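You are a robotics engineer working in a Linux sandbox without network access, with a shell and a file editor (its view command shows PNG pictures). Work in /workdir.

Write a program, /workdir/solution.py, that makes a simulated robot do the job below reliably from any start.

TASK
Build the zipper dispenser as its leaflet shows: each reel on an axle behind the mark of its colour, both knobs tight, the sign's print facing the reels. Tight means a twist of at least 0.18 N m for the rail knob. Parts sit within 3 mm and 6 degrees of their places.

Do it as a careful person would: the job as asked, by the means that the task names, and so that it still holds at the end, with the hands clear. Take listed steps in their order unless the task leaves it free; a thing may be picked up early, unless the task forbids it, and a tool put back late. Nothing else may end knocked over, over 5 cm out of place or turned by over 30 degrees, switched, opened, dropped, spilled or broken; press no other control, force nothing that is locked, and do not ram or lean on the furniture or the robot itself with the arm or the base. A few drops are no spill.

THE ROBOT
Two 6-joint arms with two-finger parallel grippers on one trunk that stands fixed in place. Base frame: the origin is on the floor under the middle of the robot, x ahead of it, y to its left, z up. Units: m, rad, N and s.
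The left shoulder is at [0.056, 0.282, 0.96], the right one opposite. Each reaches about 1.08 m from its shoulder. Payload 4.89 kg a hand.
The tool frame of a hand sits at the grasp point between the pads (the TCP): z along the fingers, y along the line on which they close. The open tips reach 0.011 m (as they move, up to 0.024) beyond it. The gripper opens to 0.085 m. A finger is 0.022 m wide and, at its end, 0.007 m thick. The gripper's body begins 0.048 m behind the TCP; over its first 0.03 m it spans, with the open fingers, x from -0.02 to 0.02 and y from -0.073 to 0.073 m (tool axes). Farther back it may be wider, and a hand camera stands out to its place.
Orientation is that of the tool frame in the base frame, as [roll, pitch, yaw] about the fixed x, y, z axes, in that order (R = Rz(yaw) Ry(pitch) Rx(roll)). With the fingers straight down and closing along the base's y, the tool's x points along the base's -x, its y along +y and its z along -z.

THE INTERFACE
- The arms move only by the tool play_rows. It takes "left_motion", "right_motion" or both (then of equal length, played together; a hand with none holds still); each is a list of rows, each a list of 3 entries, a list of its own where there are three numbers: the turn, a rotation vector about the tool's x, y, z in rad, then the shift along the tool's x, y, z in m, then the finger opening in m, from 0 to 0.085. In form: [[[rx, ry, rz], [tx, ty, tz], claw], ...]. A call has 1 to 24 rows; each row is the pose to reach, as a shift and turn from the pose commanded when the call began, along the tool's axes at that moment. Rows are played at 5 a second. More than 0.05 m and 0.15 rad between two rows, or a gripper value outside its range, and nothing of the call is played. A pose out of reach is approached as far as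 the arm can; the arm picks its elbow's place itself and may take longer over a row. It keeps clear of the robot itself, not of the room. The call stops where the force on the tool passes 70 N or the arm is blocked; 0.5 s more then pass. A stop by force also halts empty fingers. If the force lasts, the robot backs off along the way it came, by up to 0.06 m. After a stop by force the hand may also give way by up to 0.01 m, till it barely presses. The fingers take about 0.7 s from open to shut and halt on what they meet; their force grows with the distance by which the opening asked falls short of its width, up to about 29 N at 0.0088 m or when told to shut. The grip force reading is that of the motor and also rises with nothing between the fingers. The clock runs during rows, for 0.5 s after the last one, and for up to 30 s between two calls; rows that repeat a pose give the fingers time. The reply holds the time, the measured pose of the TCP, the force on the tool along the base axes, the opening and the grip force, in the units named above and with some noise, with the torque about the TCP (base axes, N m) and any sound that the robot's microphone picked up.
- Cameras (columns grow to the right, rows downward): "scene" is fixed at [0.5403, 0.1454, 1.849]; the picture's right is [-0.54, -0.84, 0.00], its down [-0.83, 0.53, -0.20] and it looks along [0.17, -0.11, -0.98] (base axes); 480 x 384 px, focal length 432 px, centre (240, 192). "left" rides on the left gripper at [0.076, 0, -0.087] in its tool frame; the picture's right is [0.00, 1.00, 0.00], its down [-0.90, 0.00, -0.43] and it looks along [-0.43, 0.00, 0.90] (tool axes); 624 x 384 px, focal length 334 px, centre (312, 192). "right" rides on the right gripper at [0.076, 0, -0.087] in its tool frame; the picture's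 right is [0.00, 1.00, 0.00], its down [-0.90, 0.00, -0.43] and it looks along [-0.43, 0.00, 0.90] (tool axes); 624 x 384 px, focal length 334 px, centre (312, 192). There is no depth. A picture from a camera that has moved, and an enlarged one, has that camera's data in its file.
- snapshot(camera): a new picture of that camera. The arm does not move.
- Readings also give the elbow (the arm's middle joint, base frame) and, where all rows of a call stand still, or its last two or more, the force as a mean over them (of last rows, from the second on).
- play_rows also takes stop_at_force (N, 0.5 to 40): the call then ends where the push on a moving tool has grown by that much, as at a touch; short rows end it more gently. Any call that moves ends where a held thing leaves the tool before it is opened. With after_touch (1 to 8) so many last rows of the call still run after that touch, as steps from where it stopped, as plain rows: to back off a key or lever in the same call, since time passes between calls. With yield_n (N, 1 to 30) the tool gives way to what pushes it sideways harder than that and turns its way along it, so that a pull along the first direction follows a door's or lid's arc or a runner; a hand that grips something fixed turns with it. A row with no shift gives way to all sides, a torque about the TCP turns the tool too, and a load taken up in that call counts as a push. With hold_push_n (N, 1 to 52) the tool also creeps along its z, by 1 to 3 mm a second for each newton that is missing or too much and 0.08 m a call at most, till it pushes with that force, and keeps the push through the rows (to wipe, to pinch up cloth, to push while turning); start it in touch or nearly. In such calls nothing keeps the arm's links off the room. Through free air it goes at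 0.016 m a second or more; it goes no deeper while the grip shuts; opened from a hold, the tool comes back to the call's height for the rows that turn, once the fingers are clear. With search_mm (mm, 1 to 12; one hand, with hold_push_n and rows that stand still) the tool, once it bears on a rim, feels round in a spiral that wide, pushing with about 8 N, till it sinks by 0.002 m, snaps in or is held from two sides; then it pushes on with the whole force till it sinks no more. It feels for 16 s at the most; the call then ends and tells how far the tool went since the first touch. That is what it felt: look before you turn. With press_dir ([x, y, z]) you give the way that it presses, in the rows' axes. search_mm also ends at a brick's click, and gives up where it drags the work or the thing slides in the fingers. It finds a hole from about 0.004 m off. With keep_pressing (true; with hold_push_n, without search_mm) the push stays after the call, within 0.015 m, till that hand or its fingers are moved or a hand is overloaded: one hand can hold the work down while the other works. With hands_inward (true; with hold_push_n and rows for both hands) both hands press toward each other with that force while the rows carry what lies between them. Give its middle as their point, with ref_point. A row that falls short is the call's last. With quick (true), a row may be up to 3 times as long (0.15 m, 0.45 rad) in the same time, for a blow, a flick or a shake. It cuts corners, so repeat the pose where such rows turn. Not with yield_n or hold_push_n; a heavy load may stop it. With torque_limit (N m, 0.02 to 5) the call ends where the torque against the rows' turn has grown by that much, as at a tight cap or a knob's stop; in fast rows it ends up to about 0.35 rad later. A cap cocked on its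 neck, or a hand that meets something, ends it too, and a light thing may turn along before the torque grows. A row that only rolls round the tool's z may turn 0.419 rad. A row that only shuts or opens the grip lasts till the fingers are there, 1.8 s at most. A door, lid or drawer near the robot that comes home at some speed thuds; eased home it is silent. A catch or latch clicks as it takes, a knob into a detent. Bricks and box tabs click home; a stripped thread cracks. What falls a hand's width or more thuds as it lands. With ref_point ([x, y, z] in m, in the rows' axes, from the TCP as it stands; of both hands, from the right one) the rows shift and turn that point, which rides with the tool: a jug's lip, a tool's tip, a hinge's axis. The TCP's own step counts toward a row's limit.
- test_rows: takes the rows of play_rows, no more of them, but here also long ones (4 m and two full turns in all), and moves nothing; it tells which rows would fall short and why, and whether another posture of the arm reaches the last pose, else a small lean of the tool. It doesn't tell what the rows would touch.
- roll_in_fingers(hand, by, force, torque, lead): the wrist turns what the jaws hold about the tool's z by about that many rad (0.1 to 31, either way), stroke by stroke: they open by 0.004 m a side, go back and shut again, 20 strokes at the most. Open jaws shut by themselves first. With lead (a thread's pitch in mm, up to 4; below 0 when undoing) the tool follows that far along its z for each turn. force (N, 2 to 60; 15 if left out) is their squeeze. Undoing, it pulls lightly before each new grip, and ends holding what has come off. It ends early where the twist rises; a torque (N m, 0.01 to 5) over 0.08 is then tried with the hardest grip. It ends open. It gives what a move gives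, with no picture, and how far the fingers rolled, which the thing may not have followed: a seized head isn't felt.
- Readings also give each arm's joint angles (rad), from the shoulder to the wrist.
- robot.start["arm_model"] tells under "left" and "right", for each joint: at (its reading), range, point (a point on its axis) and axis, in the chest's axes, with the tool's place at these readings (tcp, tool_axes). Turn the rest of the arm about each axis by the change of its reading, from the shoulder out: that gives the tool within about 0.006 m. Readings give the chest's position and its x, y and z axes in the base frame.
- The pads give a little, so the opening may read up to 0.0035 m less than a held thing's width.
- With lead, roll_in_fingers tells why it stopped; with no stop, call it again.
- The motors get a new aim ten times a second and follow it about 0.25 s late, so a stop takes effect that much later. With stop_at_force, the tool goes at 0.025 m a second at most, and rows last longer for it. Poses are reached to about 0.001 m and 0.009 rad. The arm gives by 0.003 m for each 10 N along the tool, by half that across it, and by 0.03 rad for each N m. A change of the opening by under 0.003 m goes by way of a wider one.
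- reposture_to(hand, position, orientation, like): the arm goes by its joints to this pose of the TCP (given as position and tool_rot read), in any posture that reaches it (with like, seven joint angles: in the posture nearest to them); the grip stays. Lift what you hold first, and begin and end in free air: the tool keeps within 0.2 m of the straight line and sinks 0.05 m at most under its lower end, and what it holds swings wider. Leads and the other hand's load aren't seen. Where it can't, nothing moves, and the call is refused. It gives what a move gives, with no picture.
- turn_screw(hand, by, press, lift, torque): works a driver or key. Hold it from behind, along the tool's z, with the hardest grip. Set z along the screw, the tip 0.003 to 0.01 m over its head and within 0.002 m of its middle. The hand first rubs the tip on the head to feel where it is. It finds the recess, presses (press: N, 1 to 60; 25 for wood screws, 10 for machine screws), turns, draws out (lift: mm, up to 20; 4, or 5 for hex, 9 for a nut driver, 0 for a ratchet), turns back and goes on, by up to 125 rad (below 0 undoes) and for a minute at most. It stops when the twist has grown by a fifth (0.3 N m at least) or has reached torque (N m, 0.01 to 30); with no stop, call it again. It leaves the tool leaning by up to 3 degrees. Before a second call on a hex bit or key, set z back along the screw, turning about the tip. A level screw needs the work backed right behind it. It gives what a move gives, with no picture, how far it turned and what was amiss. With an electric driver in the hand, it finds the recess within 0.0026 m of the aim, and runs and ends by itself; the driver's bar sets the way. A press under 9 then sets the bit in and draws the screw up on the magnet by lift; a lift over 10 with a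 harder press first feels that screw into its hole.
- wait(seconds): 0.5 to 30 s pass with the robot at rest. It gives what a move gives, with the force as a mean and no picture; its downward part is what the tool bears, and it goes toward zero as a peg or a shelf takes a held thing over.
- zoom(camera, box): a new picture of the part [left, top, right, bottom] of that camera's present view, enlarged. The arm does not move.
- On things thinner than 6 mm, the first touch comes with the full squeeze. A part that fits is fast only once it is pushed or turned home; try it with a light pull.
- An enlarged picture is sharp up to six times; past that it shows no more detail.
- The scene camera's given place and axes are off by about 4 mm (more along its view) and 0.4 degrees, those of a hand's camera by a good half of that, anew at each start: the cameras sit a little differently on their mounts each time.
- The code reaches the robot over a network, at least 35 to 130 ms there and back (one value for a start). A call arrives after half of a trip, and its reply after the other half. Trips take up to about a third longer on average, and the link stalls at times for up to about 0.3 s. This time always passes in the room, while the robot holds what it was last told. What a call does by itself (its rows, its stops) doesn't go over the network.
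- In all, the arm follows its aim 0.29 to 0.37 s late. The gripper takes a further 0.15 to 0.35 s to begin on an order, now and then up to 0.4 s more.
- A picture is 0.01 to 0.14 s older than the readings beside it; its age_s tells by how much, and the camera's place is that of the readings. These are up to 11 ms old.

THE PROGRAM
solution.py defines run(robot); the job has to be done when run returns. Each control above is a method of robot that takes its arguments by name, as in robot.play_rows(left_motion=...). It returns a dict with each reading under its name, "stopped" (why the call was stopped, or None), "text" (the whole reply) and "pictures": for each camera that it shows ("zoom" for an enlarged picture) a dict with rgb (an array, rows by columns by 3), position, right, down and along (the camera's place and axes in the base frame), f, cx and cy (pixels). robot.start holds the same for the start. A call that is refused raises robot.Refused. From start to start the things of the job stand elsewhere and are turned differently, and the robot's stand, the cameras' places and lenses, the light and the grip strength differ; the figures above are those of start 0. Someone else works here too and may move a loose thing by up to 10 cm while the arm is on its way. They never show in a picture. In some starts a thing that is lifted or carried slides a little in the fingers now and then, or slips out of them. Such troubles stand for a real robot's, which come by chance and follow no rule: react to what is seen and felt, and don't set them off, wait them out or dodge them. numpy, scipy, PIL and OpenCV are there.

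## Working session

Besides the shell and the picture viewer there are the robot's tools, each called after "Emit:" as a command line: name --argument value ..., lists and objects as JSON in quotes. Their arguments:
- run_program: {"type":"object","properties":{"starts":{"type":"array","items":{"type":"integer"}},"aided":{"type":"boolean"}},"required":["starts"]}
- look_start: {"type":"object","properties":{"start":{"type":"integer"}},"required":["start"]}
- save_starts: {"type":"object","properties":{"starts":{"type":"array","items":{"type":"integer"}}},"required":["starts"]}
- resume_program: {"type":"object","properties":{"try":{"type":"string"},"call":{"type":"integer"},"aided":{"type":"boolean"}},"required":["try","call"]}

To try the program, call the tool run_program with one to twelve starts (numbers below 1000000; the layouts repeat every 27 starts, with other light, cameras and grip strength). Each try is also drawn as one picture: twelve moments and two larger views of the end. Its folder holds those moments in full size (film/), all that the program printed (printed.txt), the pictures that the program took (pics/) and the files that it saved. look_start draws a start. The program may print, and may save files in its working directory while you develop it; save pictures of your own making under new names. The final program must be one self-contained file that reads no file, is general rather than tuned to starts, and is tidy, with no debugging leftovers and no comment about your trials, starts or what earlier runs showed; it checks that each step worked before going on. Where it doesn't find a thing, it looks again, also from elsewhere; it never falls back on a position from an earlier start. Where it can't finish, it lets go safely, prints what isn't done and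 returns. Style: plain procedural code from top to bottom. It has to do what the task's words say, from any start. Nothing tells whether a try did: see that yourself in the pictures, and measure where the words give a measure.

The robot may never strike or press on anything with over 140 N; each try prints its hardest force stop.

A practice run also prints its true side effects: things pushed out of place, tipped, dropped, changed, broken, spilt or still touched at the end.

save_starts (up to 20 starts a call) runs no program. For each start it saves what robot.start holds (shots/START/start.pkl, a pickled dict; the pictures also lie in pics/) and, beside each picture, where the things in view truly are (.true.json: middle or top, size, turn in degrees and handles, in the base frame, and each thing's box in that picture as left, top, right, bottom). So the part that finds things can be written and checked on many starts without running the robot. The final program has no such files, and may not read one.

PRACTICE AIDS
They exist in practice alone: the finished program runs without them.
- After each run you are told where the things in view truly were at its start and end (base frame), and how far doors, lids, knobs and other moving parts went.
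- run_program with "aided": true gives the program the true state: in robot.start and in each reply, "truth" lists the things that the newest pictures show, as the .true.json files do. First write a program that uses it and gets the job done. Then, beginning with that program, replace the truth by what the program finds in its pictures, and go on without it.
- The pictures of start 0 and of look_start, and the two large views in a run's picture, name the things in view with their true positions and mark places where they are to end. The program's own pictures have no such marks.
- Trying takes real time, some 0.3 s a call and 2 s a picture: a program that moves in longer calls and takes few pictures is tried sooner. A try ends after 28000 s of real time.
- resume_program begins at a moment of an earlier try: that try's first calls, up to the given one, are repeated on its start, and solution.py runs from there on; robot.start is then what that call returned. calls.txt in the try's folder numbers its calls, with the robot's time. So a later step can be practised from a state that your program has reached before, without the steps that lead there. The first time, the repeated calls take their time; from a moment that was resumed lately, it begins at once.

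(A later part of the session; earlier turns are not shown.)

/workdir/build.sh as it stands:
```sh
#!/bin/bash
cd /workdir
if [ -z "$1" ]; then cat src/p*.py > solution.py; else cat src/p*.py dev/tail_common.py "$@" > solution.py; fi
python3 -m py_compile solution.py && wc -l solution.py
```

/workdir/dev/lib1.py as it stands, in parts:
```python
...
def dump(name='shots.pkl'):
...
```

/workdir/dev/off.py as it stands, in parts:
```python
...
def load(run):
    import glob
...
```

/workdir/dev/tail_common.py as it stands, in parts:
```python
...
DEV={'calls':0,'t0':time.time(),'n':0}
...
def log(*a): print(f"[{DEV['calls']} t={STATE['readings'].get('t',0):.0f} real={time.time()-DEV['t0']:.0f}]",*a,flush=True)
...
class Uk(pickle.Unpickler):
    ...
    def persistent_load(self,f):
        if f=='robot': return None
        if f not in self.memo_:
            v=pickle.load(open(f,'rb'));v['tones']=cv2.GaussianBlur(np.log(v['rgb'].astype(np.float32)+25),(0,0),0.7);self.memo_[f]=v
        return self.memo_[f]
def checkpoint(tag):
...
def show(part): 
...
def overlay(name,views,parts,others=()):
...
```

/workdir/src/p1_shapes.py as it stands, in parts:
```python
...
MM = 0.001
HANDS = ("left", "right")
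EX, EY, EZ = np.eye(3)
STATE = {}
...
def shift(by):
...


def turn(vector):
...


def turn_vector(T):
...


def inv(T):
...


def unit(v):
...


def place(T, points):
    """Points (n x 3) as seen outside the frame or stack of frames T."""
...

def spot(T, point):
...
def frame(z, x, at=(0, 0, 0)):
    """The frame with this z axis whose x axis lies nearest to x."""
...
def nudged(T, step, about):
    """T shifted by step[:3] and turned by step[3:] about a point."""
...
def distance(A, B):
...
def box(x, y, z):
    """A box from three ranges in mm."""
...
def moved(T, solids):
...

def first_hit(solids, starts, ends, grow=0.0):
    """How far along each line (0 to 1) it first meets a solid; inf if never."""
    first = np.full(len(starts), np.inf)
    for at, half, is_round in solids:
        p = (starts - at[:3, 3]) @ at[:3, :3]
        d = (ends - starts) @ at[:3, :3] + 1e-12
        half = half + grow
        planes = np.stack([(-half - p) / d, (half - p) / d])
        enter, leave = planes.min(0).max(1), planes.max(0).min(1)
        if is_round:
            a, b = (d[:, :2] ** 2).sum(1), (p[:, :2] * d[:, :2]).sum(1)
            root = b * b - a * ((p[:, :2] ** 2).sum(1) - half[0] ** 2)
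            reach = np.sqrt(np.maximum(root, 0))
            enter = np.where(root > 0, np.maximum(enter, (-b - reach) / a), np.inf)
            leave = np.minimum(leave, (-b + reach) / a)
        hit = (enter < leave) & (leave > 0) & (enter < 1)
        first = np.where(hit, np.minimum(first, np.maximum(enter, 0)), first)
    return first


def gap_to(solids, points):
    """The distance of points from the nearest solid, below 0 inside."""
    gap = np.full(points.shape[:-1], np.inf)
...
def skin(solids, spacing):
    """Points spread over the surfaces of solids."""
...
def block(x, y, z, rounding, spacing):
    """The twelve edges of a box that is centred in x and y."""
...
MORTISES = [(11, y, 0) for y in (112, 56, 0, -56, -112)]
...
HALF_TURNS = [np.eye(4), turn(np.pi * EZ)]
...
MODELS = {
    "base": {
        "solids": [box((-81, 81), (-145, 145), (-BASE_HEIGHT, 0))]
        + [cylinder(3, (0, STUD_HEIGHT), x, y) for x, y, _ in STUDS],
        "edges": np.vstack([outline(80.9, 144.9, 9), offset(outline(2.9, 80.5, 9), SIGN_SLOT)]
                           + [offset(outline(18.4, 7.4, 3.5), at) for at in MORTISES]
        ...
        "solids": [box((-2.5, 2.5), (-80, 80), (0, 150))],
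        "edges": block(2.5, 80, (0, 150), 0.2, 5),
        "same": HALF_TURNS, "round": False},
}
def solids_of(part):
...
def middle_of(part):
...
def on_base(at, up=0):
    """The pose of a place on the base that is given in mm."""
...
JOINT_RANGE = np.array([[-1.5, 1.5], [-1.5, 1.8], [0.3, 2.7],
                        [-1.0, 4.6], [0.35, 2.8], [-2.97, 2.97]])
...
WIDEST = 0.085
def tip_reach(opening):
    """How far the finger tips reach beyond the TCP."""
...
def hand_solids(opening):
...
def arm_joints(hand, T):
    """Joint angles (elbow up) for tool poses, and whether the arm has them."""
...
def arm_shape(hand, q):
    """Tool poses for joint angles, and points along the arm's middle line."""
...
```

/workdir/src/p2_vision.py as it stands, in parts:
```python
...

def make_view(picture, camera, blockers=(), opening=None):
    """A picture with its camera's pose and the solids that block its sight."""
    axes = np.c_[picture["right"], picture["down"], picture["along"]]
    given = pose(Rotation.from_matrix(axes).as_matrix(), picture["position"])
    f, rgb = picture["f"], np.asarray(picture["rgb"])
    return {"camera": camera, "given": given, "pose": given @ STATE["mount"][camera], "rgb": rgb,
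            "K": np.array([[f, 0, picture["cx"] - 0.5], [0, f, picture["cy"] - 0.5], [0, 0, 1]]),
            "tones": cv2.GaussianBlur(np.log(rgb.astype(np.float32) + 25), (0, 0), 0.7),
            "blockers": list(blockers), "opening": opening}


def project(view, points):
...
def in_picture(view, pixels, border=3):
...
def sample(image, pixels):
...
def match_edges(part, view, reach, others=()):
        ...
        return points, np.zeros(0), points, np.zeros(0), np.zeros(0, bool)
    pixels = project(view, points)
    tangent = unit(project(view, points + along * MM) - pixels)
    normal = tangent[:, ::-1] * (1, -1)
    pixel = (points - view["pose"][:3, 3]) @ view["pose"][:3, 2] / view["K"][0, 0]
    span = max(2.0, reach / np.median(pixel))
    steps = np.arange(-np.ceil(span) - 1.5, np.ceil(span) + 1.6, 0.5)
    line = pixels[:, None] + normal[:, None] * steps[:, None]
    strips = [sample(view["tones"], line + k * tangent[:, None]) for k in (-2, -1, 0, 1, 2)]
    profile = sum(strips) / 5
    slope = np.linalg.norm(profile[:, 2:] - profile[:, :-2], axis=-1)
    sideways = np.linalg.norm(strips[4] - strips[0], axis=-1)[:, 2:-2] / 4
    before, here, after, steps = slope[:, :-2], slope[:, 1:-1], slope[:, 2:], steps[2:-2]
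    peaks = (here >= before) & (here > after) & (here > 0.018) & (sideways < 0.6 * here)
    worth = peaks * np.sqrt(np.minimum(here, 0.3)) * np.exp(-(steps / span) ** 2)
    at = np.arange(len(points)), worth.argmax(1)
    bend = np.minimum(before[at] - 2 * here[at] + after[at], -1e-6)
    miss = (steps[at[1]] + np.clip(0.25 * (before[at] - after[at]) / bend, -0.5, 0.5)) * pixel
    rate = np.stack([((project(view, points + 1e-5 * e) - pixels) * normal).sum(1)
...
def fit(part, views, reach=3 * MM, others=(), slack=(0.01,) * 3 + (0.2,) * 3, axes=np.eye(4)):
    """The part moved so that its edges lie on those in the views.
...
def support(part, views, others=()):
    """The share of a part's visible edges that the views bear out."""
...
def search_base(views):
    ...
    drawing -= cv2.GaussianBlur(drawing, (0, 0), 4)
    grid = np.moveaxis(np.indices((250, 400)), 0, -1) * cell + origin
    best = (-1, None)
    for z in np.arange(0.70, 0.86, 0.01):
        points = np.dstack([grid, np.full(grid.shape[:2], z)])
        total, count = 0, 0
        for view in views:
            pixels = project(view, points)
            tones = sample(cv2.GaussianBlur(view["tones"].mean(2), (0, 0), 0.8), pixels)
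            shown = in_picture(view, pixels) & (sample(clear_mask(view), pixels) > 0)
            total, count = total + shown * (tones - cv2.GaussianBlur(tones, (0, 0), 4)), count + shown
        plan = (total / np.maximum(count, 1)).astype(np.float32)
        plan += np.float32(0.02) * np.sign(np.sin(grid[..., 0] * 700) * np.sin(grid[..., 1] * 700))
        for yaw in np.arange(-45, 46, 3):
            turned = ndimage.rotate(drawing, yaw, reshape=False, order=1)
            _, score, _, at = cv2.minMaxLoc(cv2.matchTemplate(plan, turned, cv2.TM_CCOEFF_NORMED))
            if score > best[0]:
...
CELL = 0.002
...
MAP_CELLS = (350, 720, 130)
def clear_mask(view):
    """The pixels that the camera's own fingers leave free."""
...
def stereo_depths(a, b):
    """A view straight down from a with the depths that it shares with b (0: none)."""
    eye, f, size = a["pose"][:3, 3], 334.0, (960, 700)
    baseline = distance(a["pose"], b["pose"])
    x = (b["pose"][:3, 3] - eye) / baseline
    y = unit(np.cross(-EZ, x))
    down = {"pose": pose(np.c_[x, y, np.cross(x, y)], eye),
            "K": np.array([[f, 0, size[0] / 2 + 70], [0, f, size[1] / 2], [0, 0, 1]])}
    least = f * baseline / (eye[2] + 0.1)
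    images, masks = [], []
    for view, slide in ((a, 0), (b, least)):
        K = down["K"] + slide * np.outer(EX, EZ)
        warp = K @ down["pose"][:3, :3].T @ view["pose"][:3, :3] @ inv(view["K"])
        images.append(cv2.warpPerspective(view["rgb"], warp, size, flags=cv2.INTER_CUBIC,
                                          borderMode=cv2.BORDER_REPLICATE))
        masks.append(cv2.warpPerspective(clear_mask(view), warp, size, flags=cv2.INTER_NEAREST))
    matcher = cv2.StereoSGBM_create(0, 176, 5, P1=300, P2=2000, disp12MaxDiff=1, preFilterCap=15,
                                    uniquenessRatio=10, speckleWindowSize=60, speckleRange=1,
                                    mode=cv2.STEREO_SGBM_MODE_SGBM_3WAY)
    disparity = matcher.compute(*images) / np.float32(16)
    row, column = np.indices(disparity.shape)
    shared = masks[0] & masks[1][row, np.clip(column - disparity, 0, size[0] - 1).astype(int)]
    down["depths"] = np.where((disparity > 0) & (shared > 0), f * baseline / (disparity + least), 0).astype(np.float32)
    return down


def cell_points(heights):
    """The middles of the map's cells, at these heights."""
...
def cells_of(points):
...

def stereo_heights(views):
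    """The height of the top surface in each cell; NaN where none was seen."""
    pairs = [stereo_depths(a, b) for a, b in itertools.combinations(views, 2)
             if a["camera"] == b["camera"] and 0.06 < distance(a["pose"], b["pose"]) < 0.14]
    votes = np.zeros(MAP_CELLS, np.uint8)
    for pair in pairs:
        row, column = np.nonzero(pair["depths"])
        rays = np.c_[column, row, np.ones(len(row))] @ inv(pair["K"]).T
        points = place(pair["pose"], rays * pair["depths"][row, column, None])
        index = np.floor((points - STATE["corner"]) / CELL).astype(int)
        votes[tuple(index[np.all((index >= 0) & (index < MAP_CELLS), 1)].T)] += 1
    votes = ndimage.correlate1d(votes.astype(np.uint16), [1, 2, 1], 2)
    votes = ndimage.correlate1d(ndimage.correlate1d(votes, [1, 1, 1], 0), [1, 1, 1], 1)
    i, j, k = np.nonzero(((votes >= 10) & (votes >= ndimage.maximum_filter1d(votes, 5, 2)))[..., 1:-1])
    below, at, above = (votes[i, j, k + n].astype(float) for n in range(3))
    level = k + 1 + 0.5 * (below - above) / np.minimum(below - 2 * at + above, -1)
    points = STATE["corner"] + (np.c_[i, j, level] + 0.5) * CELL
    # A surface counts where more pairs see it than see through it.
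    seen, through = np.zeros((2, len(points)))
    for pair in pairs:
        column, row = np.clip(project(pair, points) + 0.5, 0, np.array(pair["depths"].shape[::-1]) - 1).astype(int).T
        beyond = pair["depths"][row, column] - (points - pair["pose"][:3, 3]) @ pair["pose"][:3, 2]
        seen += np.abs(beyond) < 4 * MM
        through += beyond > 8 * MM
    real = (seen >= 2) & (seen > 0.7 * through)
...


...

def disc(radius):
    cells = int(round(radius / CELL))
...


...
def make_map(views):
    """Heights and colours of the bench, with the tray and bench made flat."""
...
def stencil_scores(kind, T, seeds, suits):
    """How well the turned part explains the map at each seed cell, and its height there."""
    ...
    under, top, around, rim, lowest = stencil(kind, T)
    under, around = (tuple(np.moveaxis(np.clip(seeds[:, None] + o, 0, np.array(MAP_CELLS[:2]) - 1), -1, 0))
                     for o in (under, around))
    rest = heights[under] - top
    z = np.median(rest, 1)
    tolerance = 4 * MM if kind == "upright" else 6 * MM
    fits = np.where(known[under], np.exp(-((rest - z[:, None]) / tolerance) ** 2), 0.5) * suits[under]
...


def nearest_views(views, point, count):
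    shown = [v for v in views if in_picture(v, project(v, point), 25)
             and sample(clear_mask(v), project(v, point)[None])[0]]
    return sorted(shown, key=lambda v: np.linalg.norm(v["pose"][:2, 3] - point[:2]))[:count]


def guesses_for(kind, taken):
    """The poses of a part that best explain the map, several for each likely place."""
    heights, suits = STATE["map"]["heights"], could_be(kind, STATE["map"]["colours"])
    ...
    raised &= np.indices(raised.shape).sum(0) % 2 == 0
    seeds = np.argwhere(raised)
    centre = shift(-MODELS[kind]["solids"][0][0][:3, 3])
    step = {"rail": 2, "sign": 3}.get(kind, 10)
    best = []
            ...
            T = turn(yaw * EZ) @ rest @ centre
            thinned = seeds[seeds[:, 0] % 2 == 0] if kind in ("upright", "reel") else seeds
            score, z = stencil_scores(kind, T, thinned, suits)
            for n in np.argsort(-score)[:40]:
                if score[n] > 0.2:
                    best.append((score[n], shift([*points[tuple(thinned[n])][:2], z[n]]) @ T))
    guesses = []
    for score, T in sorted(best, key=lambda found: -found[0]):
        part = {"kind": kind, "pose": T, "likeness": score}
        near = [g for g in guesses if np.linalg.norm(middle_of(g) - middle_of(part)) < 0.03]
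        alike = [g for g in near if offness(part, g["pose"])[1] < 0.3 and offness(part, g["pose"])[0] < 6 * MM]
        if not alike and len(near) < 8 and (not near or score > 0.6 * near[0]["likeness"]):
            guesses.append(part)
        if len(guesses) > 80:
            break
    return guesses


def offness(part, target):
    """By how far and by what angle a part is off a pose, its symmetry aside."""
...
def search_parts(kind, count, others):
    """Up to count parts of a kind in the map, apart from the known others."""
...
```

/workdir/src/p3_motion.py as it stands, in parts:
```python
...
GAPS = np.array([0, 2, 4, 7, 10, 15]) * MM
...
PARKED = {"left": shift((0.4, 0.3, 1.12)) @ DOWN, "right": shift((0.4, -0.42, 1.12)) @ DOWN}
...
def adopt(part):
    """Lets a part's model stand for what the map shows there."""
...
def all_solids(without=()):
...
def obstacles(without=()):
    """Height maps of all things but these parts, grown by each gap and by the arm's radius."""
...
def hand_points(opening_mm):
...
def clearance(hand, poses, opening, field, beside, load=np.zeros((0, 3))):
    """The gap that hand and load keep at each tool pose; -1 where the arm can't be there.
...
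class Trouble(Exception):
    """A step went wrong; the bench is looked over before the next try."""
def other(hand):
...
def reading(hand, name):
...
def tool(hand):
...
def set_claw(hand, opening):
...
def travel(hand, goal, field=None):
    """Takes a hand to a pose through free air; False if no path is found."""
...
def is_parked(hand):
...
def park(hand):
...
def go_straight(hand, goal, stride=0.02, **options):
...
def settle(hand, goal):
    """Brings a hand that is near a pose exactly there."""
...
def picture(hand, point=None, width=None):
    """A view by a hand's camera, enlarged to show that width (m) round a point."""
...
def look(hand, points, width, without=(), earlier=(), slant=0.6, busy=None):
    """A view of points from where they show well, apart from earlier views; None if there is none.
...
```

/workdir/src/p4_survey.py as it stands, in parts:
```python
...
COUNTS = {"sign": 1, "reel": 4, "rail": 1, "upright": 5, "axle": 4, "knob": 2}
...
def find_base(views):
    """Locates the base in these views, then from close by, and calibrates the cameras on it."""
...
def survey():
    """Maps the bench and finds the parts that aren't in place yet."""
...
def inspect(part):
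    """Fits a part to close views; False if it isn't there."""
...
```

```bash
cd /workdir/src; python3 - <<'EOF'
s=open('p2_vision.py').read()
def rep(a,b):
    global s
    assert s.count(a)==1,(a,s.count(a))
    s=s.replace(a,b)
rep('''def make_view(picture''','''TONE_STEP = 1 / 104


def tones_of(rgb):
    """A smoothed picture on a logarithmic scale."""
    tones = cv2.GaussianBlur(np.log(rgb / np.float32(25) + 1), (0, 0), 0.7)
    return np.round(tones / TONE_STEP).astype(np.uint8)


def make_view(picture''')
rep('''            "tones": cv2.GaussianBlur(np.log(rgb.astype(np.float32) + 25), (0, 0), 0.7),
            "blockers"''','''            "tones": tones_of(rgb), "blockers"''')
rep('''    strips = [sample(view["tones"], line + k * tangent[:, None]) for k in (-2, -1, 0, 1, 2)]
    profile = sum(strips) / 5
''','''    strips = sample(view["tones"], line + np.arange(-2, 3)[:, None, None, None] * tangent[:, None])
    strips = strips * np.float32(TONE_STEP)
    profile = strips.mean(0)
''')
rep('''cv2.GaussianBlur(view["tones"].mean(2), (0, 0), 0.8)''','''cv2.GaussianBlur(view["tones"].mean(2) * TONE_STEP, (0, 0), 0.8)''')
rep('''    down["depths"] = np.where((disparity > 0) & (shared > 0), f * baseline / (disparity + least), 0).astype(np.float32)
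''','''    depths = f * baseline / (disparity + least)
    down["depths"] = np.where((disparity > 0) & (shared > 0), depths, 0).astype(np.float16)
''')
a=s.index('def stereo_heights(views):'); b=s.index('def disc(radius):')
s=s[:a]+'''def surface_points(pairs):
    """The places where the pairs' depths gather."""
    votes = np.zeros(MAP_CELLS, np.uint8)
    for pair in pairs:
        row, column = np.nonzero(pair["depths"])
        rays = np.c_[column, row, np.ones(len(row))] @ inv(pair["K"]).T
        points = place(pair["pose"], rays * pair["depths"][row, column, None])
        index = np.floor((points - STATE["corner"]) / CELL).astype(int)
        votes[tuple(index[np.all((index >= 0) & (index < MAP_CELLS), 1)].T)] += 1
    found = []
    for i in range(1, MAP_CELLS[0] - 1):
        sheet = ndimage.correlate(votes[i - 1:i + 2].sum(0, np.float32), [[1, 2, 1]] * 3)
        j, k = np.nonzero(((sheet >= 10) & (sheet >= ndimage.maximum_filter1d(sheet, 5, 1)))[:, 1:-1])
        below, at, above = (sheet[j, k + n] for n in range(3))
        level = k + 1 + 0.5 * (below - above) / np.minimum(below - 2 * at + above, -1)
        found.append(np.c_[np.full(len(j), i), j, level])
    return STATE["corner"] + (np.vstack(found) + 0.5) * CELL


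def stereo_heights(views):
    """The height of the top surface in each cell; NaN where none was seen."""
    pairs = [stereo_depths(a, b) for a, b in itertools.combinations(views, 2)
             if a["camera"] == b["camera"] and 0.06 < distance(a["pose"], b["pose"]) < 0.135]
    points = surface_points(pairs)
    # A surface counts where more pairs see it than see through it.
    seen, through = np.zeros((2, len(points)))
    for pair in pairs:
        last = np.array(pair["depths"].shape[::-1]) - 1
        column, row = np.clip(project(pair, points) + 0.5, 0, last).astype(int).T
        beyond = pair["depths"][row, column] - (points - pair["pose"][:3, 3]) @ pair["pose"][:3, 2]
        seen += np.abs(beyond) < 4 * MM
        through += beyond > 8 * MM
    points = points[(seen >= 2) & (seen > 0.7 * through)]
    heights = np.zeros(MAP_CELLS[:2], np.float32)
    np.maximum.at(heights, cells_of(points), points[:, 2])
    return np.where(ndimage.binary_opening(heights > 0, np.ones((2, 2))), heights, np.nan)


def map_colours(views, heights):
    """The colour of each cell, from the three views that stand most nearly over it."""
    points = cell_points(heights)
    away, colours = np.full((3,) + heights.shape, 9.0), np.zeros((3,) + points.shape, np.float32)
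    for view in views:
        pixels = project(view, points)
        aside = np.linalg.norm(points[..., :2] - view["pose"][:2, 3], axis=-1)
        better = in_picture(view, pixels) & (sample(clear_mask(view), pixels) > 0) & (aside < away.max(0))
        slot = (away[:, better].argmax(0), *np.nonzero(better))
        away[slot] = aside[better]
        colours[slot] = sample(view["rgb"], pixels)[better] / STATE["white"][view["camera"]]
    return np.median(colours, 0)


'''+s[b:]
open('p2_vision.py','w').write(s)
s=open('p1_shapes.py').read()
rep('''        "edges": block(2.5, 80, (0, 150), 0.2, 5),
        "same": HALF_TURNS,''','''        "edges": block(2.5, 80, (0, 150), 0.2, 5),
        "same": [np.eye(4)],''')
open('p1_shapes.py','w').write(s)
EOF
sed -i "s/v\['tones'\]=cv2.GaussianBlur(np.log(v\['rgb'\].astype(np.float32)+25),(0,0),0.7)/v['tones']=tones_of(v['rgb'])/" ../dev/tail_common.py
cat > p5_grasp.py <<'EOF'


# ---------------------------------------------------------- planning grasps

APPROACH = 0.06
ROOM = 0.013
ALL_ROUND = range(0, 360, 15)
# Ways to grip: closing axis, width, points between the pads, how far the tips
# pass these (all in mm), and the turns of the fingers about the closing axis.
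GRIPS = {
    "upright": [(EY, 24, [(0, 0, z) for z in (56, 46, 34, 16)], (3, 8, 14), ALL_ROUND),
                (EX, 50, [(0, 0, z) for z in (56, 46, 34, 16)], (0, 4, 8, 14), ALL_ROUND)],
    "rail": [(EX, 16, [(0, y, 10) for y in (0, 15, -15, 30, -30)], (3, 6), range(-40, 41, 10))],
    "knob": [(EX, 25, [(0, 0, 10)], (0, 3, 6), ALL_ROUND)],
    "axle": [(EX, 12, [(0, 0, 28)], (3.5, 6), (90, 80, 70, 60))],
    "reel": [(EZ, 26, [(0, 0, 0)], (-23, -27), (0,))],
    "sign": [(EX, 5, [(0, y, 135) for y in range(-60, 61, 20)], (10, 18), range(-90, 91, 10))],
}
CROWDING = [np.inf, 1.5, 0.7, 0.3, 0.1, 0.03, 0]


@functools.lru_cache(None)
def grasps_for(kind):
    """Tool poses in a part's frame, the widths they grip, and how poor their hold is."""
    solids, found = MODELS[kind]["solids"], []
    for closing, width, points, depths, turns in GRIPS[kind]:
        reach = tip_reach(width * MM)
        pads = np.array([[(x, s * (width / 2 - 2), z) for x in np.linspace(-10, 10, 9) for z in np.arange(-37, 0, 2)]
                         for s in (1, -1)]) * MM + reach * EZ
        palm = skin(hand_solids(width * MM + ROOM), 0.008)
        for point, depth, degrees, side in itertools.product(points, depths, turns, (1, -1)):
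            z = spot(turn(np.radians(degrees) * closing), -EX if closing[2] else -EZ)
            G = frame(z, np.cross(side * closing, z), np.array(point) * MM + (depth * MM - reach) * z)
            touching = place(G, pads)[gap_to(solids, place(G, pads)) < 0]
            if len(touching) > 3 and gap_to(solids, place(G, palm)).min() > 4 * MM:
                lever = touching.mean(0) - solids[0][0][:3, 3]
                found.append((G, width * MM, len(touching), np.linalg.norm(lever * (10, 10, 2))))
    poses, widths, touch, lever = map(np.array, zip(*found))
    return poses, widths, 0.4 * np.log(touch.max() / touch) + lever


def same_poses(kind, T):
    spins = [turn(a * EZ) for a in np.radians(ALL_ROUND)] if MODELS[kind]["round"] else [np.eye(4)]
    return np.array([T @ same @ spin for same in MODELS[kind]["same"] for spin in spins])


def end_costs(kind, poses, ways, field, wanted=True, most_lean=1.15):
    """For each hand and grasp, the cost of the best of these poses of a part, and which that is.

    ways holds, for each pose, the straight way by which the part comes or goes.
    """
    grasps, widths, _ = grasps_for(kind)
    tools = poses[:, None] @ grasps
    lean = np.arccos(np.clip(-tools[..., 2, 2], -1, 1))
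    way = np.array([shift(w) for w in ways])[:, None]
    checks = [(tools, ROOM), (tools, 0), (way @ tools, 0), (tools @ shift(-APPROACH * EZ), ROOM),
              (tools @ shift(-APPROACH / 2 * EZ), ROOM), ((way + np.eye(4)) / 2 @ tools, 0)]
    results = []
    for hand in HANDS:
        q, reached = arm_joints(hand, tools)
        costs = 0.7 * lean ** 2 + 0.03 * np.abs(q[..., 5]) + 2 * np.maximum(0.65 - q[..., 2], 0)
        reached &= (lean < most_lean) & wanted & (np.abs(q[..., 5]) < JOINT_RANGE[5, 1] - 0.15)
        gaps = np.where(reached, GAPS[-1], -1.0)
        for (where, extra), width in itertools.product(checks, np.unique(widths)):
            live = (gaps >= 0) & (widths == width)
            gaps[live] = np.minimum(gaps[live], clearance(
                hand, where[live], min(width + extra, WIDEST), field, [PARKED[other(hand)]]))
        costs += np.take(CROWDING, np.searchsorted(GAPS, gaps, "right"))
        results.append((costs.min(0), poses[costs.argmin(0)]))
    return tuple(map(np.array, zip(*results)))


def way_out(part):
    """The straight way by which a part is lifted from where it lies."""
    up = part["pose"][:3, 2] if part["kind"] == "sign" and part["pose"][2, 2] > 0.95 else EZ
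    return up * {"reel": 0.035, "sign": 0.045}.get(part["kind"], 0.025)


def pick_costs(part, field, wanted=True):
    poses = same_poses(part["kind"], part["pose"])
    return end_costs(part["kind"], poses, [way_out(part)] * len(poses), field, wanted)


def best_plan(kind, picking, placing):
    """The hand and grasp that serve best at both ends of a move."""
    grasps, widths, own = grasps_for(kind)
    costs = picking[0] + placing[0] + own
    at = np.unravel_index(costs.argmin(), costs.shape)
    return {"cost": costs[at], "hand": HANDS[at[0]], "grip": inv(grasps[at[1]]), "width": widths[at[1]],
            "from": picking[1][at], "to": placing[1][at]}


def free_spots(part, field):
    """Level places on the bench with room round them."""
    chart = STATE["map"]
    ground = np.maximum(chart["heights"], field[0])
    rough = (cv2.dilate(ground, disc(0.006)) - cv2.erode(ground, disc(0.006)) > 4 * MM)
    rough |= (ground > chart["tray"] + 3 * MM) | ~ndimage.binary_closing(chart["known"], disc(0.006))
    room = ndimage.distance_transform_edt(~rough) * CELL
    points = cell_points(cv2.blur(chart["heights"], (9, 9)))
    worth = np.minimum(room, 0.07) - 0.1 * np.linalg.norm(points - STATE["base"]["pose"][:3, 3] + 0.08 * EX, axis=-1)
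    worth[room < 0.03] = -np.inf
    spots = []
    while len(spots) < 4 and np.isfinite(worth.max()):
        spots.append(points[np.unravel_index(worth.argmax(), worth.shape)])
        worth[np.linalg.norm(points - spots[-1], axis=-1) < 0.1] = -np.inf
    return spots


def plan_by_way_of_rest(part, picking, placing, field):
    """A move to a free spot from which the part can be gripped better."""
    kind, own = part["kind"], grasps_for(part["kind"])[2]
    rests = {"upright": (np.eye(4), turn(np.pi / 2 * EX), turn(np.pi / 2 * EY)), "axle": (turn(np.pi / 2 * EX),),
             "knob": (np.eye(4), turn(np.pi / 2 * EX)), "rail": (np.eye(4),)}.get(kind, ())
    wanted = False
    for costs in (picking[0].min(0) + own, placing[0].min(0) + own):
        wanted |= np.isfinite(costs) & (costs <= np.sort(costs)[:50][-1])
    best = {"cost": np.inf}
    for at, (rank, rest), yaw in itertools.product(free_spots(part, field), enumerate(rests), range(0, 360, 30)):
        T = turn(np.radians(yaw) * EZ) @ rest
        corners = skin(moved(T, MODELS[kind]["solids"]), 0.004)
        T = shift(at - np.r_[corners[:, :2].mean(0), corners[:, 2].min()]) @ T
        resting = pick_costs({"kind": kind, "pose": T}, field, wanted)
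        plan = best_plan(kind, picking, resting)
        plan["cost"] += min(best_plan(kind, resting, placing)["cost"], 20 + rank) + 1.5
        best = min(best, plan, key=lambda p: p["cost"])
    return dict(best, rest=True)


# ---------------------------------------------------------- handling parts

def let_go(hand):
    """Opens the fingers and backs the hand off along them."""
    part = STATE["held"].pop(hand, None)
    set_claw(hand, (part["width"] if part else float(reading(hand, "grip_width"))) + ROOM)
    backs = [tool(hand) @ shift(-back * APPROACH * EZ) for back in (1, 0.7, 0.4, 0.1)]
    go_straight(hand, next((T for T in backs if arm_joints(hand, T)[1]), backs[-1]), 0.012)


def refit(part, views, others, slack, axes=np.eye(4), good=0.6):
    """The best fit near a part's pose, with wider guesses where the first is poor."""
    best = fit(part, views, 2.5 * MM, others, slack, axes)
    steps = np.random.default_rng(0).normal(size=(30, 2, 3)) * np.reshape(slack, (2, 3))
    for step in steps if best["support"] < good else ():
        guess = dict(part, pose=nudged(part["pose"], (step @ axes[:3, :3].T).ravel(), axes[:3, 3]))
        tried = fit(guess, views, 3 * MM, others, slack, axes)
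        best = tried if tried["support"] > best["support"] + 0.03 else best
    return best


IN_FINGERS = (0.004, 0.0005, 0.004, 0.01, 0.1, 0.01)


def check_hold(hand):
    part = STATE["held"][hand]
    if not -4.5 * MM < reading(hand, "grip_width") - part["width"] < 3 * MM:
        raise Trouble(f"the {part['kind']} isn't in the fingers")


def own_view(hand):
    """A view of the held part by the hand that holds it."""
    part = STATE["held"][hand]
    point = spot(tool(hand), 0.035 * EZ) if part["kind"] in ("rail", "sign") else middle_of(part)
    return picture(hand, point, {"knob": 0.12, "axle": 0.13}.get(part["kind"], 0.2))


def check_grip(hand):
    """Makes sure that the part is still held, and finds how it sits in the fingers."""
    check_hold(hand)
    part = STATE["held"][hand]
    seen = refit(part, [own_view(hand)], (), IN_FINGERS, tool(hand))
    if seen["support"] > 0.45:
        part["pose"], part["grip"] = seen["pose"], inv(tool(hand)) @ seen["pose"]


def pick_up(part, plan):
    hand, grasp = plan["hand"], plan["from"] @ inv(plan["grip"])
    park(other(hand))
    set_claw(hand, plan["width"] + ROOM)
    if not travel(hand, grasp @ shift(-APPROACH * EZ)):
        raise Trouble(f"there is no way to the {part['kind']}")
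    others = all_solids([part])
    view = picture(hand, spot(grasp, 0.015 * EZ), 0.16)
    seen = fit(part, part["views"] + [view], 1.5 * MM, others)
    if support(seen, [view], others) < 0.3:
        raise Trouble(f"the {part['kind']} has been moved")
    grasp = seen["pose"] @ inv(part["pose"]) @ grasp
    part["pose"] = seen["pose"] @ inv(part["pose"]) @ plan["from"]
    settle(hand, grasp @ shift(-APPROACH * EZ))
    go_straight(hand, grasp, 0.005, stop_at_force=5)
    if distance(tool(hand), grasp) > 4 * MM:
        go_straight(hand, grasp @ shift(-APPROACH * EZ))
        raise Trouble(f"the fingers met something at the {part['kind']}")
    set_claw(hand, 0)
    part.update(grip=inv(tool(hand)) @ part["pose"], width=plan["width"])
    STATE["held"][hand] = part
    check_hold(hand)
    stopped = go_straight(hand, shift(way_out(part)) @ tool(hand), 0.005, stop_at_force=25)
    if stopped:
        raise Trouble(f"the {part['kind']} didn't come up: {stopped}")
    check_grip(hand)


def tool_for(hand, T):
    """The pose of the hand that puts its part at T."""
    return T @ inv(STATE["held"][hand]["grip"])


def carry(hand, goal, way):
    """Brings the held part to where its straight way to the goal begins."""
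    short_of = shift(way + 0.015 * unit(way)) @ goal
    if not travel(hand, tool_for(hand, short_of)):
        raise Trouble(f"there is no way for the {STATE['held'][hand]['kind']}")
    check_grip(hand)
    settle(hand, tool_for(hand, short_of))
    go_straight(hand, tool_for(hand, shift(way) @ goal), 0.004, stop_at_force=4)


def on_anchor(view, anchor, others):
    """A view with its camera's pose set by what it shows of a part that stands still."""
    seen = fit(anchor, [view], 2 * MM, others, (0.0015,) * 3 + (0.004,) * 3)
    correction = anchor["pose"] @ inv(seen["pose"])
    return dict(view, pose=correction @ view["pose"], correction=correction, support=seen["support"])


def line_up(hand, goal, way, anchor, sights):
    """Sets the held part exactly before its goal, as both cameras see it against the anchor.

    sights are sets of points that the other hand is to look at.
    """
    part = STATE["held"][hand]
    others = all_solids([part, anchor])
    views = [own_view(hand)]
    for points in sights:
        view = look(other(hand), points, 0.17, (), views, 0.9, [tool(hand), tool_for(hand, goal)])
        views += [view] if view else []
    views = [on_anchor(view, anchor, others + solids_of(part)) for view in views]
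    if max(view["support"] for view in views) < 0.35:
        raise Trouble(f"the {anchor['kind']} isn't where it was")
    expected = dict(part, pose=views[0]["correction"] @ part["pose"])
    seen = refit(expected, views, others + solids_of(anchor), IN_FINGERS, tool(hand))
    part["grip"] = inv(tool(hand)) @ (seen if seen["support"] > 0.4 else expected)["pose"]
    settle(hand, tool_for(hand, shift(way) @ goal))
    check_hold(hand)
    return views


def push(hand, goal, way, force, stride=1.5 * MM, beyond=3 * MM):
    """Moves the held part toward its goal till it meets a force; gives the distance left."""
    go_straight(hand, tool_for(hand, shift(-beyond * unit(way)) @ goal), stride, stop_at_force=force)
    check_hold(hand)
    return (STATE["held"][hand]["pose"] - goal)[:3, 3] @ unit(way)


def set_down(hand, goal):
    """Lays the held part on the bench."""
    carry(hand, goal, 0.008 * EZ)
    push(hand, goal, EZ, 2.5, 1 * MM, 5 * MM)
    let_go(hand)


def choose(kind, placing, suits):
    """The loose part of a kind that is easiest to move, found and seen from close by."""
    loose = [part for part in STATE["parts"] if part["kind"] == kind and not part.get("placed") and suits(part)]
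    if loose:
        part = loose[0] if len(loose) == 1 else min(
            loose, key=lambda p: best_plan(kind, pick_costs(p, obstacles([p])), placing)["cost"])
        if not inspect(part):
            raise Trouble(f"the {kind} isn't where it was")
        return part
    for part in [part for part in STATE["doubtful"] if part["kind"] == kind]:
        if inspect(part) and suits(part):
            adopt(part)
            return part
    raise Trouble(f"no {kind} is to be seen")


def fetch(kind, goals, ways, suits=lambda part: True, most_lean=1.15):
    """Picks up a part so that it can go to one of its goals; gives the hand and that goal."""
    placing = end_costs(kind, goals, ways, obstacles(), most_lean=most_lean)
    part = choose(kind, placing, suits)
    for _ in range(4):
        field = obstacles([part])
        picking, placing = pick_costs(part, field), end_costs(kind, goals, ways, field, most_lean=most_lean)
        plan = best_plan(kind, picking, placing)
        if plan["cost"] > 3.5:
            plan = min(plan, plan_by_way_of_rest(part, picking, placing, field), key=lambda p: p["cost"])
        if np.isinf(plan["cost"]):
            break
        pick_up(part, plan)
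        if not plan.get("rest"):
            return plan["hand"], plan["to"]
        set_down(plan["hand"], plan["to"])
        if not inspect(part):
            raise Trouble(f"the {kind} didn't stay where it was laid")
    raise Trouble(f"the {kind} can't be gripped where it lies")
EOF
cat > p6_task.py <<'EOF'


# --------------------------------------------------------------- the steps

def begin(robot):
    pictures = robot.start["pictures"]
    STATE.update(robot=robot, readings=dict(robot.start), held={}, parts=[], refuted=[],
                 claw={hand: WIDEST for hand in HANDS}, mount={camera: np.eye(4) for camera in pictures},
                 white={hand: np.full(3, 200.0) for hand in HANDS})
    STATE["lens"] = {camera: make_view(shot, camera, (), WIDEST if camera in HANDS else None)
                     for camera, shot in pictures.items()}


def confirm(part, goal, most=2 * MM):
    """Looks whether a part that was let go sits at its goal, and notes it as placed."""
    part["pose"] = goal
    others = all_solids([part, STATE["base"]])
    views = [on_anchor(picture(hand, middle_of(part), 0.22), STATE["base"], others + solids_of(part))
             for hand in HANDS if not is_parked(hand)]
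    seen = refit(part, views, others + solids_of(STATE["base"]), (0.003,) * 3 + (0.05,) * 3, goal)
    away, turned = offness(seen, goal)
    if seen["support"] < 0.45 or away > most or turned > 0.07:
        raise Trouble(f"the {part['kind']} doesn't sit in its place")
    part["placed"] = True


def fit_upright(mortise):
    goals, way = same_poses("upright", on_base(mortise)), 0.022 * EZ
    hand, goal = fetch("upright", goals, [way] * len(goals))
    part = STATE["held"][hand]
    carry(hand, goal, way)
    line_up(hand, goal, way, STATE["base"], [place(shift(way) @ goal, skin([box((-18, 18), (-7, 7), (-18, 30))], 0.015))])
    left = push(hand, goal, way, 8)
    log("left", left * 1000, reading(hand, "ft_force"), reading(hand, "moment") * 1000)
    left = push(hand, goal, way, 15, 1 * MM, 6 * MM)
    log("left", left * 1000, reading(hand, "ft_force"), reading(hand, "moment") * 1000)
    let_go(hand)
    confirm(part, goal)
EOF
cat > ../dev/tail_log.py <<'EOF'
DEV['dir']=os.getcwd()
def wrap(name,after):
    f=globals()[name]
    def g(*a,**k):
        t=time.process_time();r=f(*a,**k);after(r,time.process_time()-t,*a,**k);return r
    globals()[name]=g
def after_inspect(r,t,part):
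    log('inspect',r,show(part),f'cpu {t:.1f}')
    overlay('inspect_'+part['kind'],DEV['views'][-3:] if not r else part['views'],[part],all_solids([part]))
wrap('inspect',after_inspect)
DEV['views']=[]
def after_picture(r,t,*a,**k): DEV['views']=DEV['views'][-3:]+[r]
wrap('picture',after_picture)
def after_refit(r,t,part,views,others,slack,axes=np.eye(4),**k):
    d=inv(axes)@r['pose']@inv(part['pose'])@axes
    who=sys._getframe(2).f_code.co_name
    log(' refit',who,part['kind'],f"sup {r['support']:.2f}",'moved',(middle_of(r)-middle_of(part))@axes[:3,:3]*1000,np.degrees(turn_vector(d)),'anchor',[(v['camera'][0],round(float(v['support']),2),(spot(v['correction'],middle_of(part))-middle_of(part))*1000) for v in views if 'correction' in v])
    overlay(who+'_'+part['kind'],views,[r]+([STATE['base']] if who!='check_grip' else []),all_solids([p for p in STATE['parts'] if p['kind']=='base' or distance(p['pose'],part['pose'])<0.008]))
wrap('refit',after_refit)
_pick_up=pick_up
def pick_up(part,plan):
    G=plan['from']@inv(plan['grip']);H=plan['to']@inv(plan['grip'])
    log('plan',plan['hand'],f"cost {plan['cost']:.2f} w {plan['width']*1000:.0f}",'rest' if plan.get('rest') else '','z pick',G[:3,2]*100,'z place',H[:3,2]*100,'tcp in part',inv(plan['grip'])[:3,3]*1000,'to',plan['to'][:3,3]*1000)
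    _pick_up(part,plan)
    log(' picked, width',reading(plan['hand'],'grip_width')*1000,'force',reading(plan['hand'],'ft_force'))
def after_survey(r,t):
    log('survey',len(STATE['map']['views']),f'cpu {t:.0f}')
    for p in STATE['parts']: print('    ',show(p),f"lik {p.get('likeness',0):.2f}")
    for p in STATE['doubtful']:
        if p['support']>0.4: print('     ?',show(p),f"lik {p.get('likeness',0):.2f}")
    H=obstacles()[0]
    im=cv2.applyColorMap(np.clip((H-0.72)*1300,0,255).astype(np.uint8),cv2.COLORMAP_TURBO)[::-1,::-1]
    cv2.imwrite(f"map{DEV['calls']}.png",np.hstack([im,np.clip(STATE['map']['colours']*220,0,255).astype(np.uint8)[::-1,::-1,::-1]]))
wrap('survey',after_survey)
EOF
cat > ../dev/tail_a.py <<'EOF'
def run(robot):
    begin(robot)
    ok=find_base(list(STATE['lens'].values()))
    log('base',ok,show(STATE['base']))
    survey();checkpoint('survey')
    for m in MORTISES:
        try: fit_upright(m)
        except Trouble as e:
            log('TROUBLE',e);break
        checkpoint('upright')
EOF
cd ..; ./build.sh dev/tail_log.py dev/tail_a.py
cd dev; cat > t5.py <<'EOF'
exec(open('/workdir/dev/vt.py').read())
for k in GRIPS:
    t=time.time();G,w,c=grasps_for(k);print(k,len(G),np.percentile(c,[0,25,50,100]),time.time()-t)
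print(len(hand_points(24)))
st,SV,H,C=pickle.load(open('map_0.pkl','rb'));STATE.update(st)
for v in SV: v['tones']=tones_of(v['rgb'])
t=time.time();STATE['map']=make_map(SV);print(time.time()-t)
STATE.update(parts=[],held={},claw={'left':0,'right':0},readings={})
def settool(h,T): STATE['readings'].update({h+'_position':T[:3,3],h+'_tool_rot':Rotation.from_matrix(T[:3,:3]).as_euler('xyz'),h+'_grip_width':0.0})
for h in HANDS:
    settool(h,PARKED[h]);q,ok=arm_joints(h,PARKED[h]);T,P=arm_shape(h,q);print(h,q,ok,np.abs(T-PARKED[h]).max(),P[:,1].max())
adopt(STATE['base'])
import cProfile,pstats
pr=cProfile.Profile();pr.enable()
for kind,n in COUNTS.items():
    for p in search_parts(kind,n,STATE['parts']): adopt(p)
pr.disable();pstats.Stats(pr).sort_stats('cumtime').print_stats(14)
pickle.dump(dict(STATE),open('/tmp/w0.pkl','wb'))
import resource;print(resource.getrusage(0).ru_maxrss/1000)
EOF
python3 t5.py
```

```text
1655 solution.py
upright 1190 [0.   0.15 0.25 0.86] 1.3026058673858643
rail 180 [0.03 0.18 0.25 0.46] 0.10992932319641113
knob 144 [0.   0.06 0.13 0.32] 0.04371309280395508
axle 16 [0.04 0.04 0.1  0.4 ] 0.006656169891357422
reel 4 [0.32 0.32 0.38 0.44] 0.0031113624572753906
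sign 350 [0.14 0.29 0.46 0.8 ] 0.15040922164916992
1227
10.476741313934326
left [-0.04 -0.38  1.93  1.55  1.57 -0.04] True 9.986456106503283e-14 0.4297366456468994
right [-0.41 -0.44  1.96  1.53  1.57 -0.41] True 9.192646643896296e-14 -0.22623290224667464
         49883203 function calls (49883201 primitive calls) in 105.438 seconds

   Ordered by: cumulative time
   List reduced from 258 to 14 due to restriction <14>

   ncalls  tottime  percall  cumtime  percall filename:lineno(function)
        6    0.016    0.003  105.401   17.567 /workdir/src/p2_vision.py:476(search_parts)
      430    0.147    0.000   52.912    0.123 /workdir/src/p2_vision.py:121(fit)
    22584    6.074    0.000   49.560    0.002 /workdir/src/p2_vision.py:71(match_edges)
    19761    0.421    0.000   45.325    0.002 /workdir/src/p2_vision.py:103(edge_equations)
        6    0.890    0.148   38.717    6.453 /workdir/src/p2_vision.py:431(guesses_for)
    22584    1.500    0.000   35.130    0.002 /workdir/src/p2_vision.py:53(visible_edges)
    47045   16.185    0.000   32.229    0.001 /workdir/src/p1_shapes.py:106(first_hit)
     1838   12.066    0.007   31.252    0.017 /workdir/src/p2_vision.py:411(stencil_scores)
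  3670040   17.045    0.000   17.045    0.000 {method 'reduce' of 'numpy.ufunc' objects}
      437    0.038    0.000   13.480    0.031 /workdir/src/p2_vision.py:425(nearest_views)
     4644    0.182    0.000   12.976    0.003 /workdir/src/p2_vision.py:217(clear_mask)
     5514    4.273    0.001    7.893    0.001 /workdir/src/p2_vision.py:415(<genexpr>)


300.808
```

```bash
cd /workdir/src; cat > ../dev/ed.py <<'EOF'
class F:
    def __init__(s,name): s.name='/workdir/src/'+name; s.t=open(s.name).read()
    def rep(s,a,b):
        assert s.t.count(a)==1,(a,s.t.count(a)); s.t=s.t.replace(a,b); s.save()
    def fn(s,name,text):
        "replace a whole top-level function"
        a=s.t.index('def '+name+'('); b=s.t.find('\n\n\n',a); b=len(s.t) if b<0 else b
        s.t=s.t[:a]+text.strip('\n')+(s.t[b:] or '\n'); s.save()
    def save(s): open(s.name,'w').write(s.t)
p1,p2,p3,p4,p5,p6=[F(n) for n in ('p1_shapes.py','p2_vision.py','p3_motion.py','p4_survey.py','p5_grasp.py','p6_task.py')]
EOF
python3 - <<'EOF'
exec(open('/workdir/dev/ed.py').read())
p1.fn('first_hit','''
def first_hit(solids, starts, ends, grow=0.0):
    """How far along each line (0 to 1) it first meets a solid; inf if never."""
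    if not len(solids) or not len(starts):
        return np.full(len(starts), np.inf)
    at, half, is_round = map(np.array, zip(*solids))
    ends = np.broadcast_to(ends, starts.shape)
    start, end = starts.mean(0), ends.mean(0)
    spread = np.sqrt(max(((starts - start) ** 2).sum(1).max(), ((ends - end) ** 2).sum(1).max()))
    aside = np.linalg.norm(np.cross(at[:, :3, 3] - start, unit(end - start)), axis=1)
    near = aside < np.linalg.norm(half + grow, axis=1) + spread
    axes, half = at[near, :3, :3].transpose(2, 0, 1), (half[near].T + grow)[..., None]
    p = axes @ starts.T - (axes * at[near, :3, 3]).sum(-1, keepdims=True)
    d = axes @ (ends - starts).T + 1e-12
    middle, span = -p / d, half / np.abs(d)
    a, b = d[0] ** 2 + d[1] ** 2, p[0] * d[0] + p[1] * d[1]
    root = b * b - a * (p[0] ** 2 + p[1] ** 2 - half[0] ** 2)
    wall = is_round[near]
    middle[:2, wall], span[:2, wall] = (-b / a)[wall], (np.sqrt(np.maximum(root, 0)) / a)[wall]
    enter, leave = np.maximum((middle - span).max(0), 0), np.minimum((middle + span).min(0), 1)
    return np.where(enter < leave, enter, np.inf).min(0, initial=np.inf)
''')
p2.fn('nearest_views','''
def nearest_views(views, point, count):
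    views = sorted(views, key=lambda view: np.linalg.norm(view["pose"][:2, 3] - point[:2]))[:3 * count]
    return [view for view in views if in_picture(view, project(view, point), 25)
            and np.isinf(first_hit(view["blockers"], point[None], view["pose"][:3, 3], 3 * MM)[0])][:count]
''')
p2.rep('''    under, around = (tuple(np.moveaxis(np.clip(seeds[:, None] + o, 0, np.array(MAP_CELLS[:2]) - 1), -1, 0))
                     for o in (under, around))
    rest = heights[under] - top
    z = np.median(rest, 1)
''','''    row = (MAP_CELLS[1], 1)
    under, around = (((seeds @ row)[:, None] + cells @ row) % heights.size for cells in (under, around))
    heights, known, suits = heights.ravel(), known.ravel(), suits.ravel()
    rest = heights[under] - top.astype(np.float32)
    z = np.sort(rest, 1)[:, len(top) // 2]
''')
p2.rep('''            thinned = seeds[seeds[:, 0] % 2 == 0] if kind in ("upright", "reel") else seeds
            score, z = stencil_scores(kind, T, thinned, suits)
            for n in np.argsort(-score)[:40]:
                if score[n] > 0.2:
                    best.append((score[n], shift([*points[tuple(thinned[n])][:2], z[n]]) @ T))
''','''            score, z = stencil_scores(kind, T, seeds, suits)
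            for n in np.argsort(-score)[:40]:
                if score[n] > 0.25:
                    best.append((score[n], shift([*points[tuple(seeds[n])][:2], z[n]]) @ T))
''')
p2.rep('''    seeds = np.argwhere(raised)
''','''    seeds = np.argwhere(raised)
    seeds = seeds[seeds[:, 0] % 2 == 0] if kind in ("upright", "reel") else seeds
''')
p2.rep('''        part = {"kind": kind, "pose": T, "likeness": score}
        near = [g for g in guesses if np.linalg.norm(middle_of(g) - middle_of(part)) < 0.03]
        alike = [g for g in near if offness(part, g["pose"])[1] < 0.3 and offness(part, g["pose"])[0] < 6 * MM]
        if not alike and len(near) < 8 and (not near or score > 0.6 * near[0]["likeness"]):
            guesses.append(part)
        if len(guesses) > 80:
            break
''','''        part = {"kind": kind, "pose": T, "likeness": score}
        near = [guesses[n] for n in np.nonzero(np.linalg.norm(middles - middle_of(part), axis=1) < 0.03)[0]]
        if len(near) < 8 and (not near or score > 0.6 * near[0]["likeness"]) and not any(
                np.all(np.less(offness(part, g["pose"]), (6 * MM, 0.3))) for g in near):
            guesses.append(part)
            middles = np.vstack([middles, middle_of(part)])
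        if len(guesses) >= 12 * count:
            break
''')
p2.rep('''    guesses = []
    for score, T in sorted''','''    guesses, middles = [], np.zeros((0, 3))
    for score, T in sorted''')
p2.rep('def guesses_for(kind, taken):','def guesses_for(kind, count, taken):')
p2.rep('guesses_for(kind, taken):\n        views','guesses_for(kind, count, taken):\n        views')
EOF
cd ../dev; sed -i 's/search_parts(kind,n,STATE\[.parts.\]): adopt(p)/search_parts(kind,n+2,STATE["parts"])[:n]: adopt(p);print(kind,middle_of(p)*1000,p["support"])/; s/print_stats(14)/print_stats(8)/' t5.py; python3 t5.py | tail -36
```

```text
left [-0.04 -0.38  1.93  1.55  1.57 -0.04] True 9.986456106503283e-14 0.4297366456468994
right [-0.41 -0.44  1.96  1.53  1.57 -0.41] True 9.192646643896296e-14 -0.22623290224667464
sign [ 892.99 -197.61  827.63] 0.6338418862690708
reel [744.12 297.21 791.62] 0.8932806324110671
reel [862.2  297.27 791.99] 0.755868544600939
reel [861.81 417.08 791.78] 0.7914856646394439
reel [743.97 417.24 791.75] 0.795774647887324
rail [656.6   72.46 758.45] 0.7037366548042705
upright [ 811.74 -349.56  778.05] 0.7977031802120141
upright [ 722.97 -367.4   778.14] 0.7802768166089965
upright [607.57  54.5  779.3 ] 0.7648221343873518
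upright [ 646.09 -321.28  787.37] 0.7409372236958444
upright [940.1  -92.23 777.82] 0.5683987274655355
axle [651.85 407.85 767.03] 0.7571428571428571
axle [ 646.74 -232.15  766.98] 0.6203522504892368
axle [ 646.83 -142.04  766.73] 0.6247422680412371
axle [652.07 316.71 767.82] 0.6322701688555347
knob [ 716.24 -272.66  757.22] 0.5833333333333334
knob [653.44 252.32 756.85] 0.5449438202247191
         16358712 function calls (16358659 primitive calls) in 36.340 seconds

   Ordered by: cumulative time
   List reduced from 289 to 8 due to restriction <8>

   ncalls  tottime  percall  cumtime  percall filename:lineno(function)
        6    0.012    0.002   36.302    6.050 /workdir/src/p2_vision.py:478(search_parts)
      318    0.090    0.000   22.836    0.072 /workdir/src/p2_vision.py:121(fit)
    18216    4.270    0.000   20.684    0.001 /workdir/src/p2_vision.py:71(match_edges)
    15939    0.280    0.000   19.386    0.001 /workdir/src/p2_vision.py:103(edge_equations)
        6    0.205    0.034   12.514    2.086 /workdir/src/p2_vision.py:432(guesses_for)
    18216    1.049    0.000   10.792    0.001 /workdir/src/p2_vision.py:53(visible_edges)
     1838    3.878    0.002   10.216    0.006 /workdir/src/p2_vision.py:411(stencil_scores)
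    42107    4.038    0.000    8.415    0.000 /workdir/src/p1_shapes.py:106(first_hit)


300.944
```

```bash
cd /workdir; ./build.sh dev/tail_log.py dev/tail_a.py
```

```text
1659 solution.py
```

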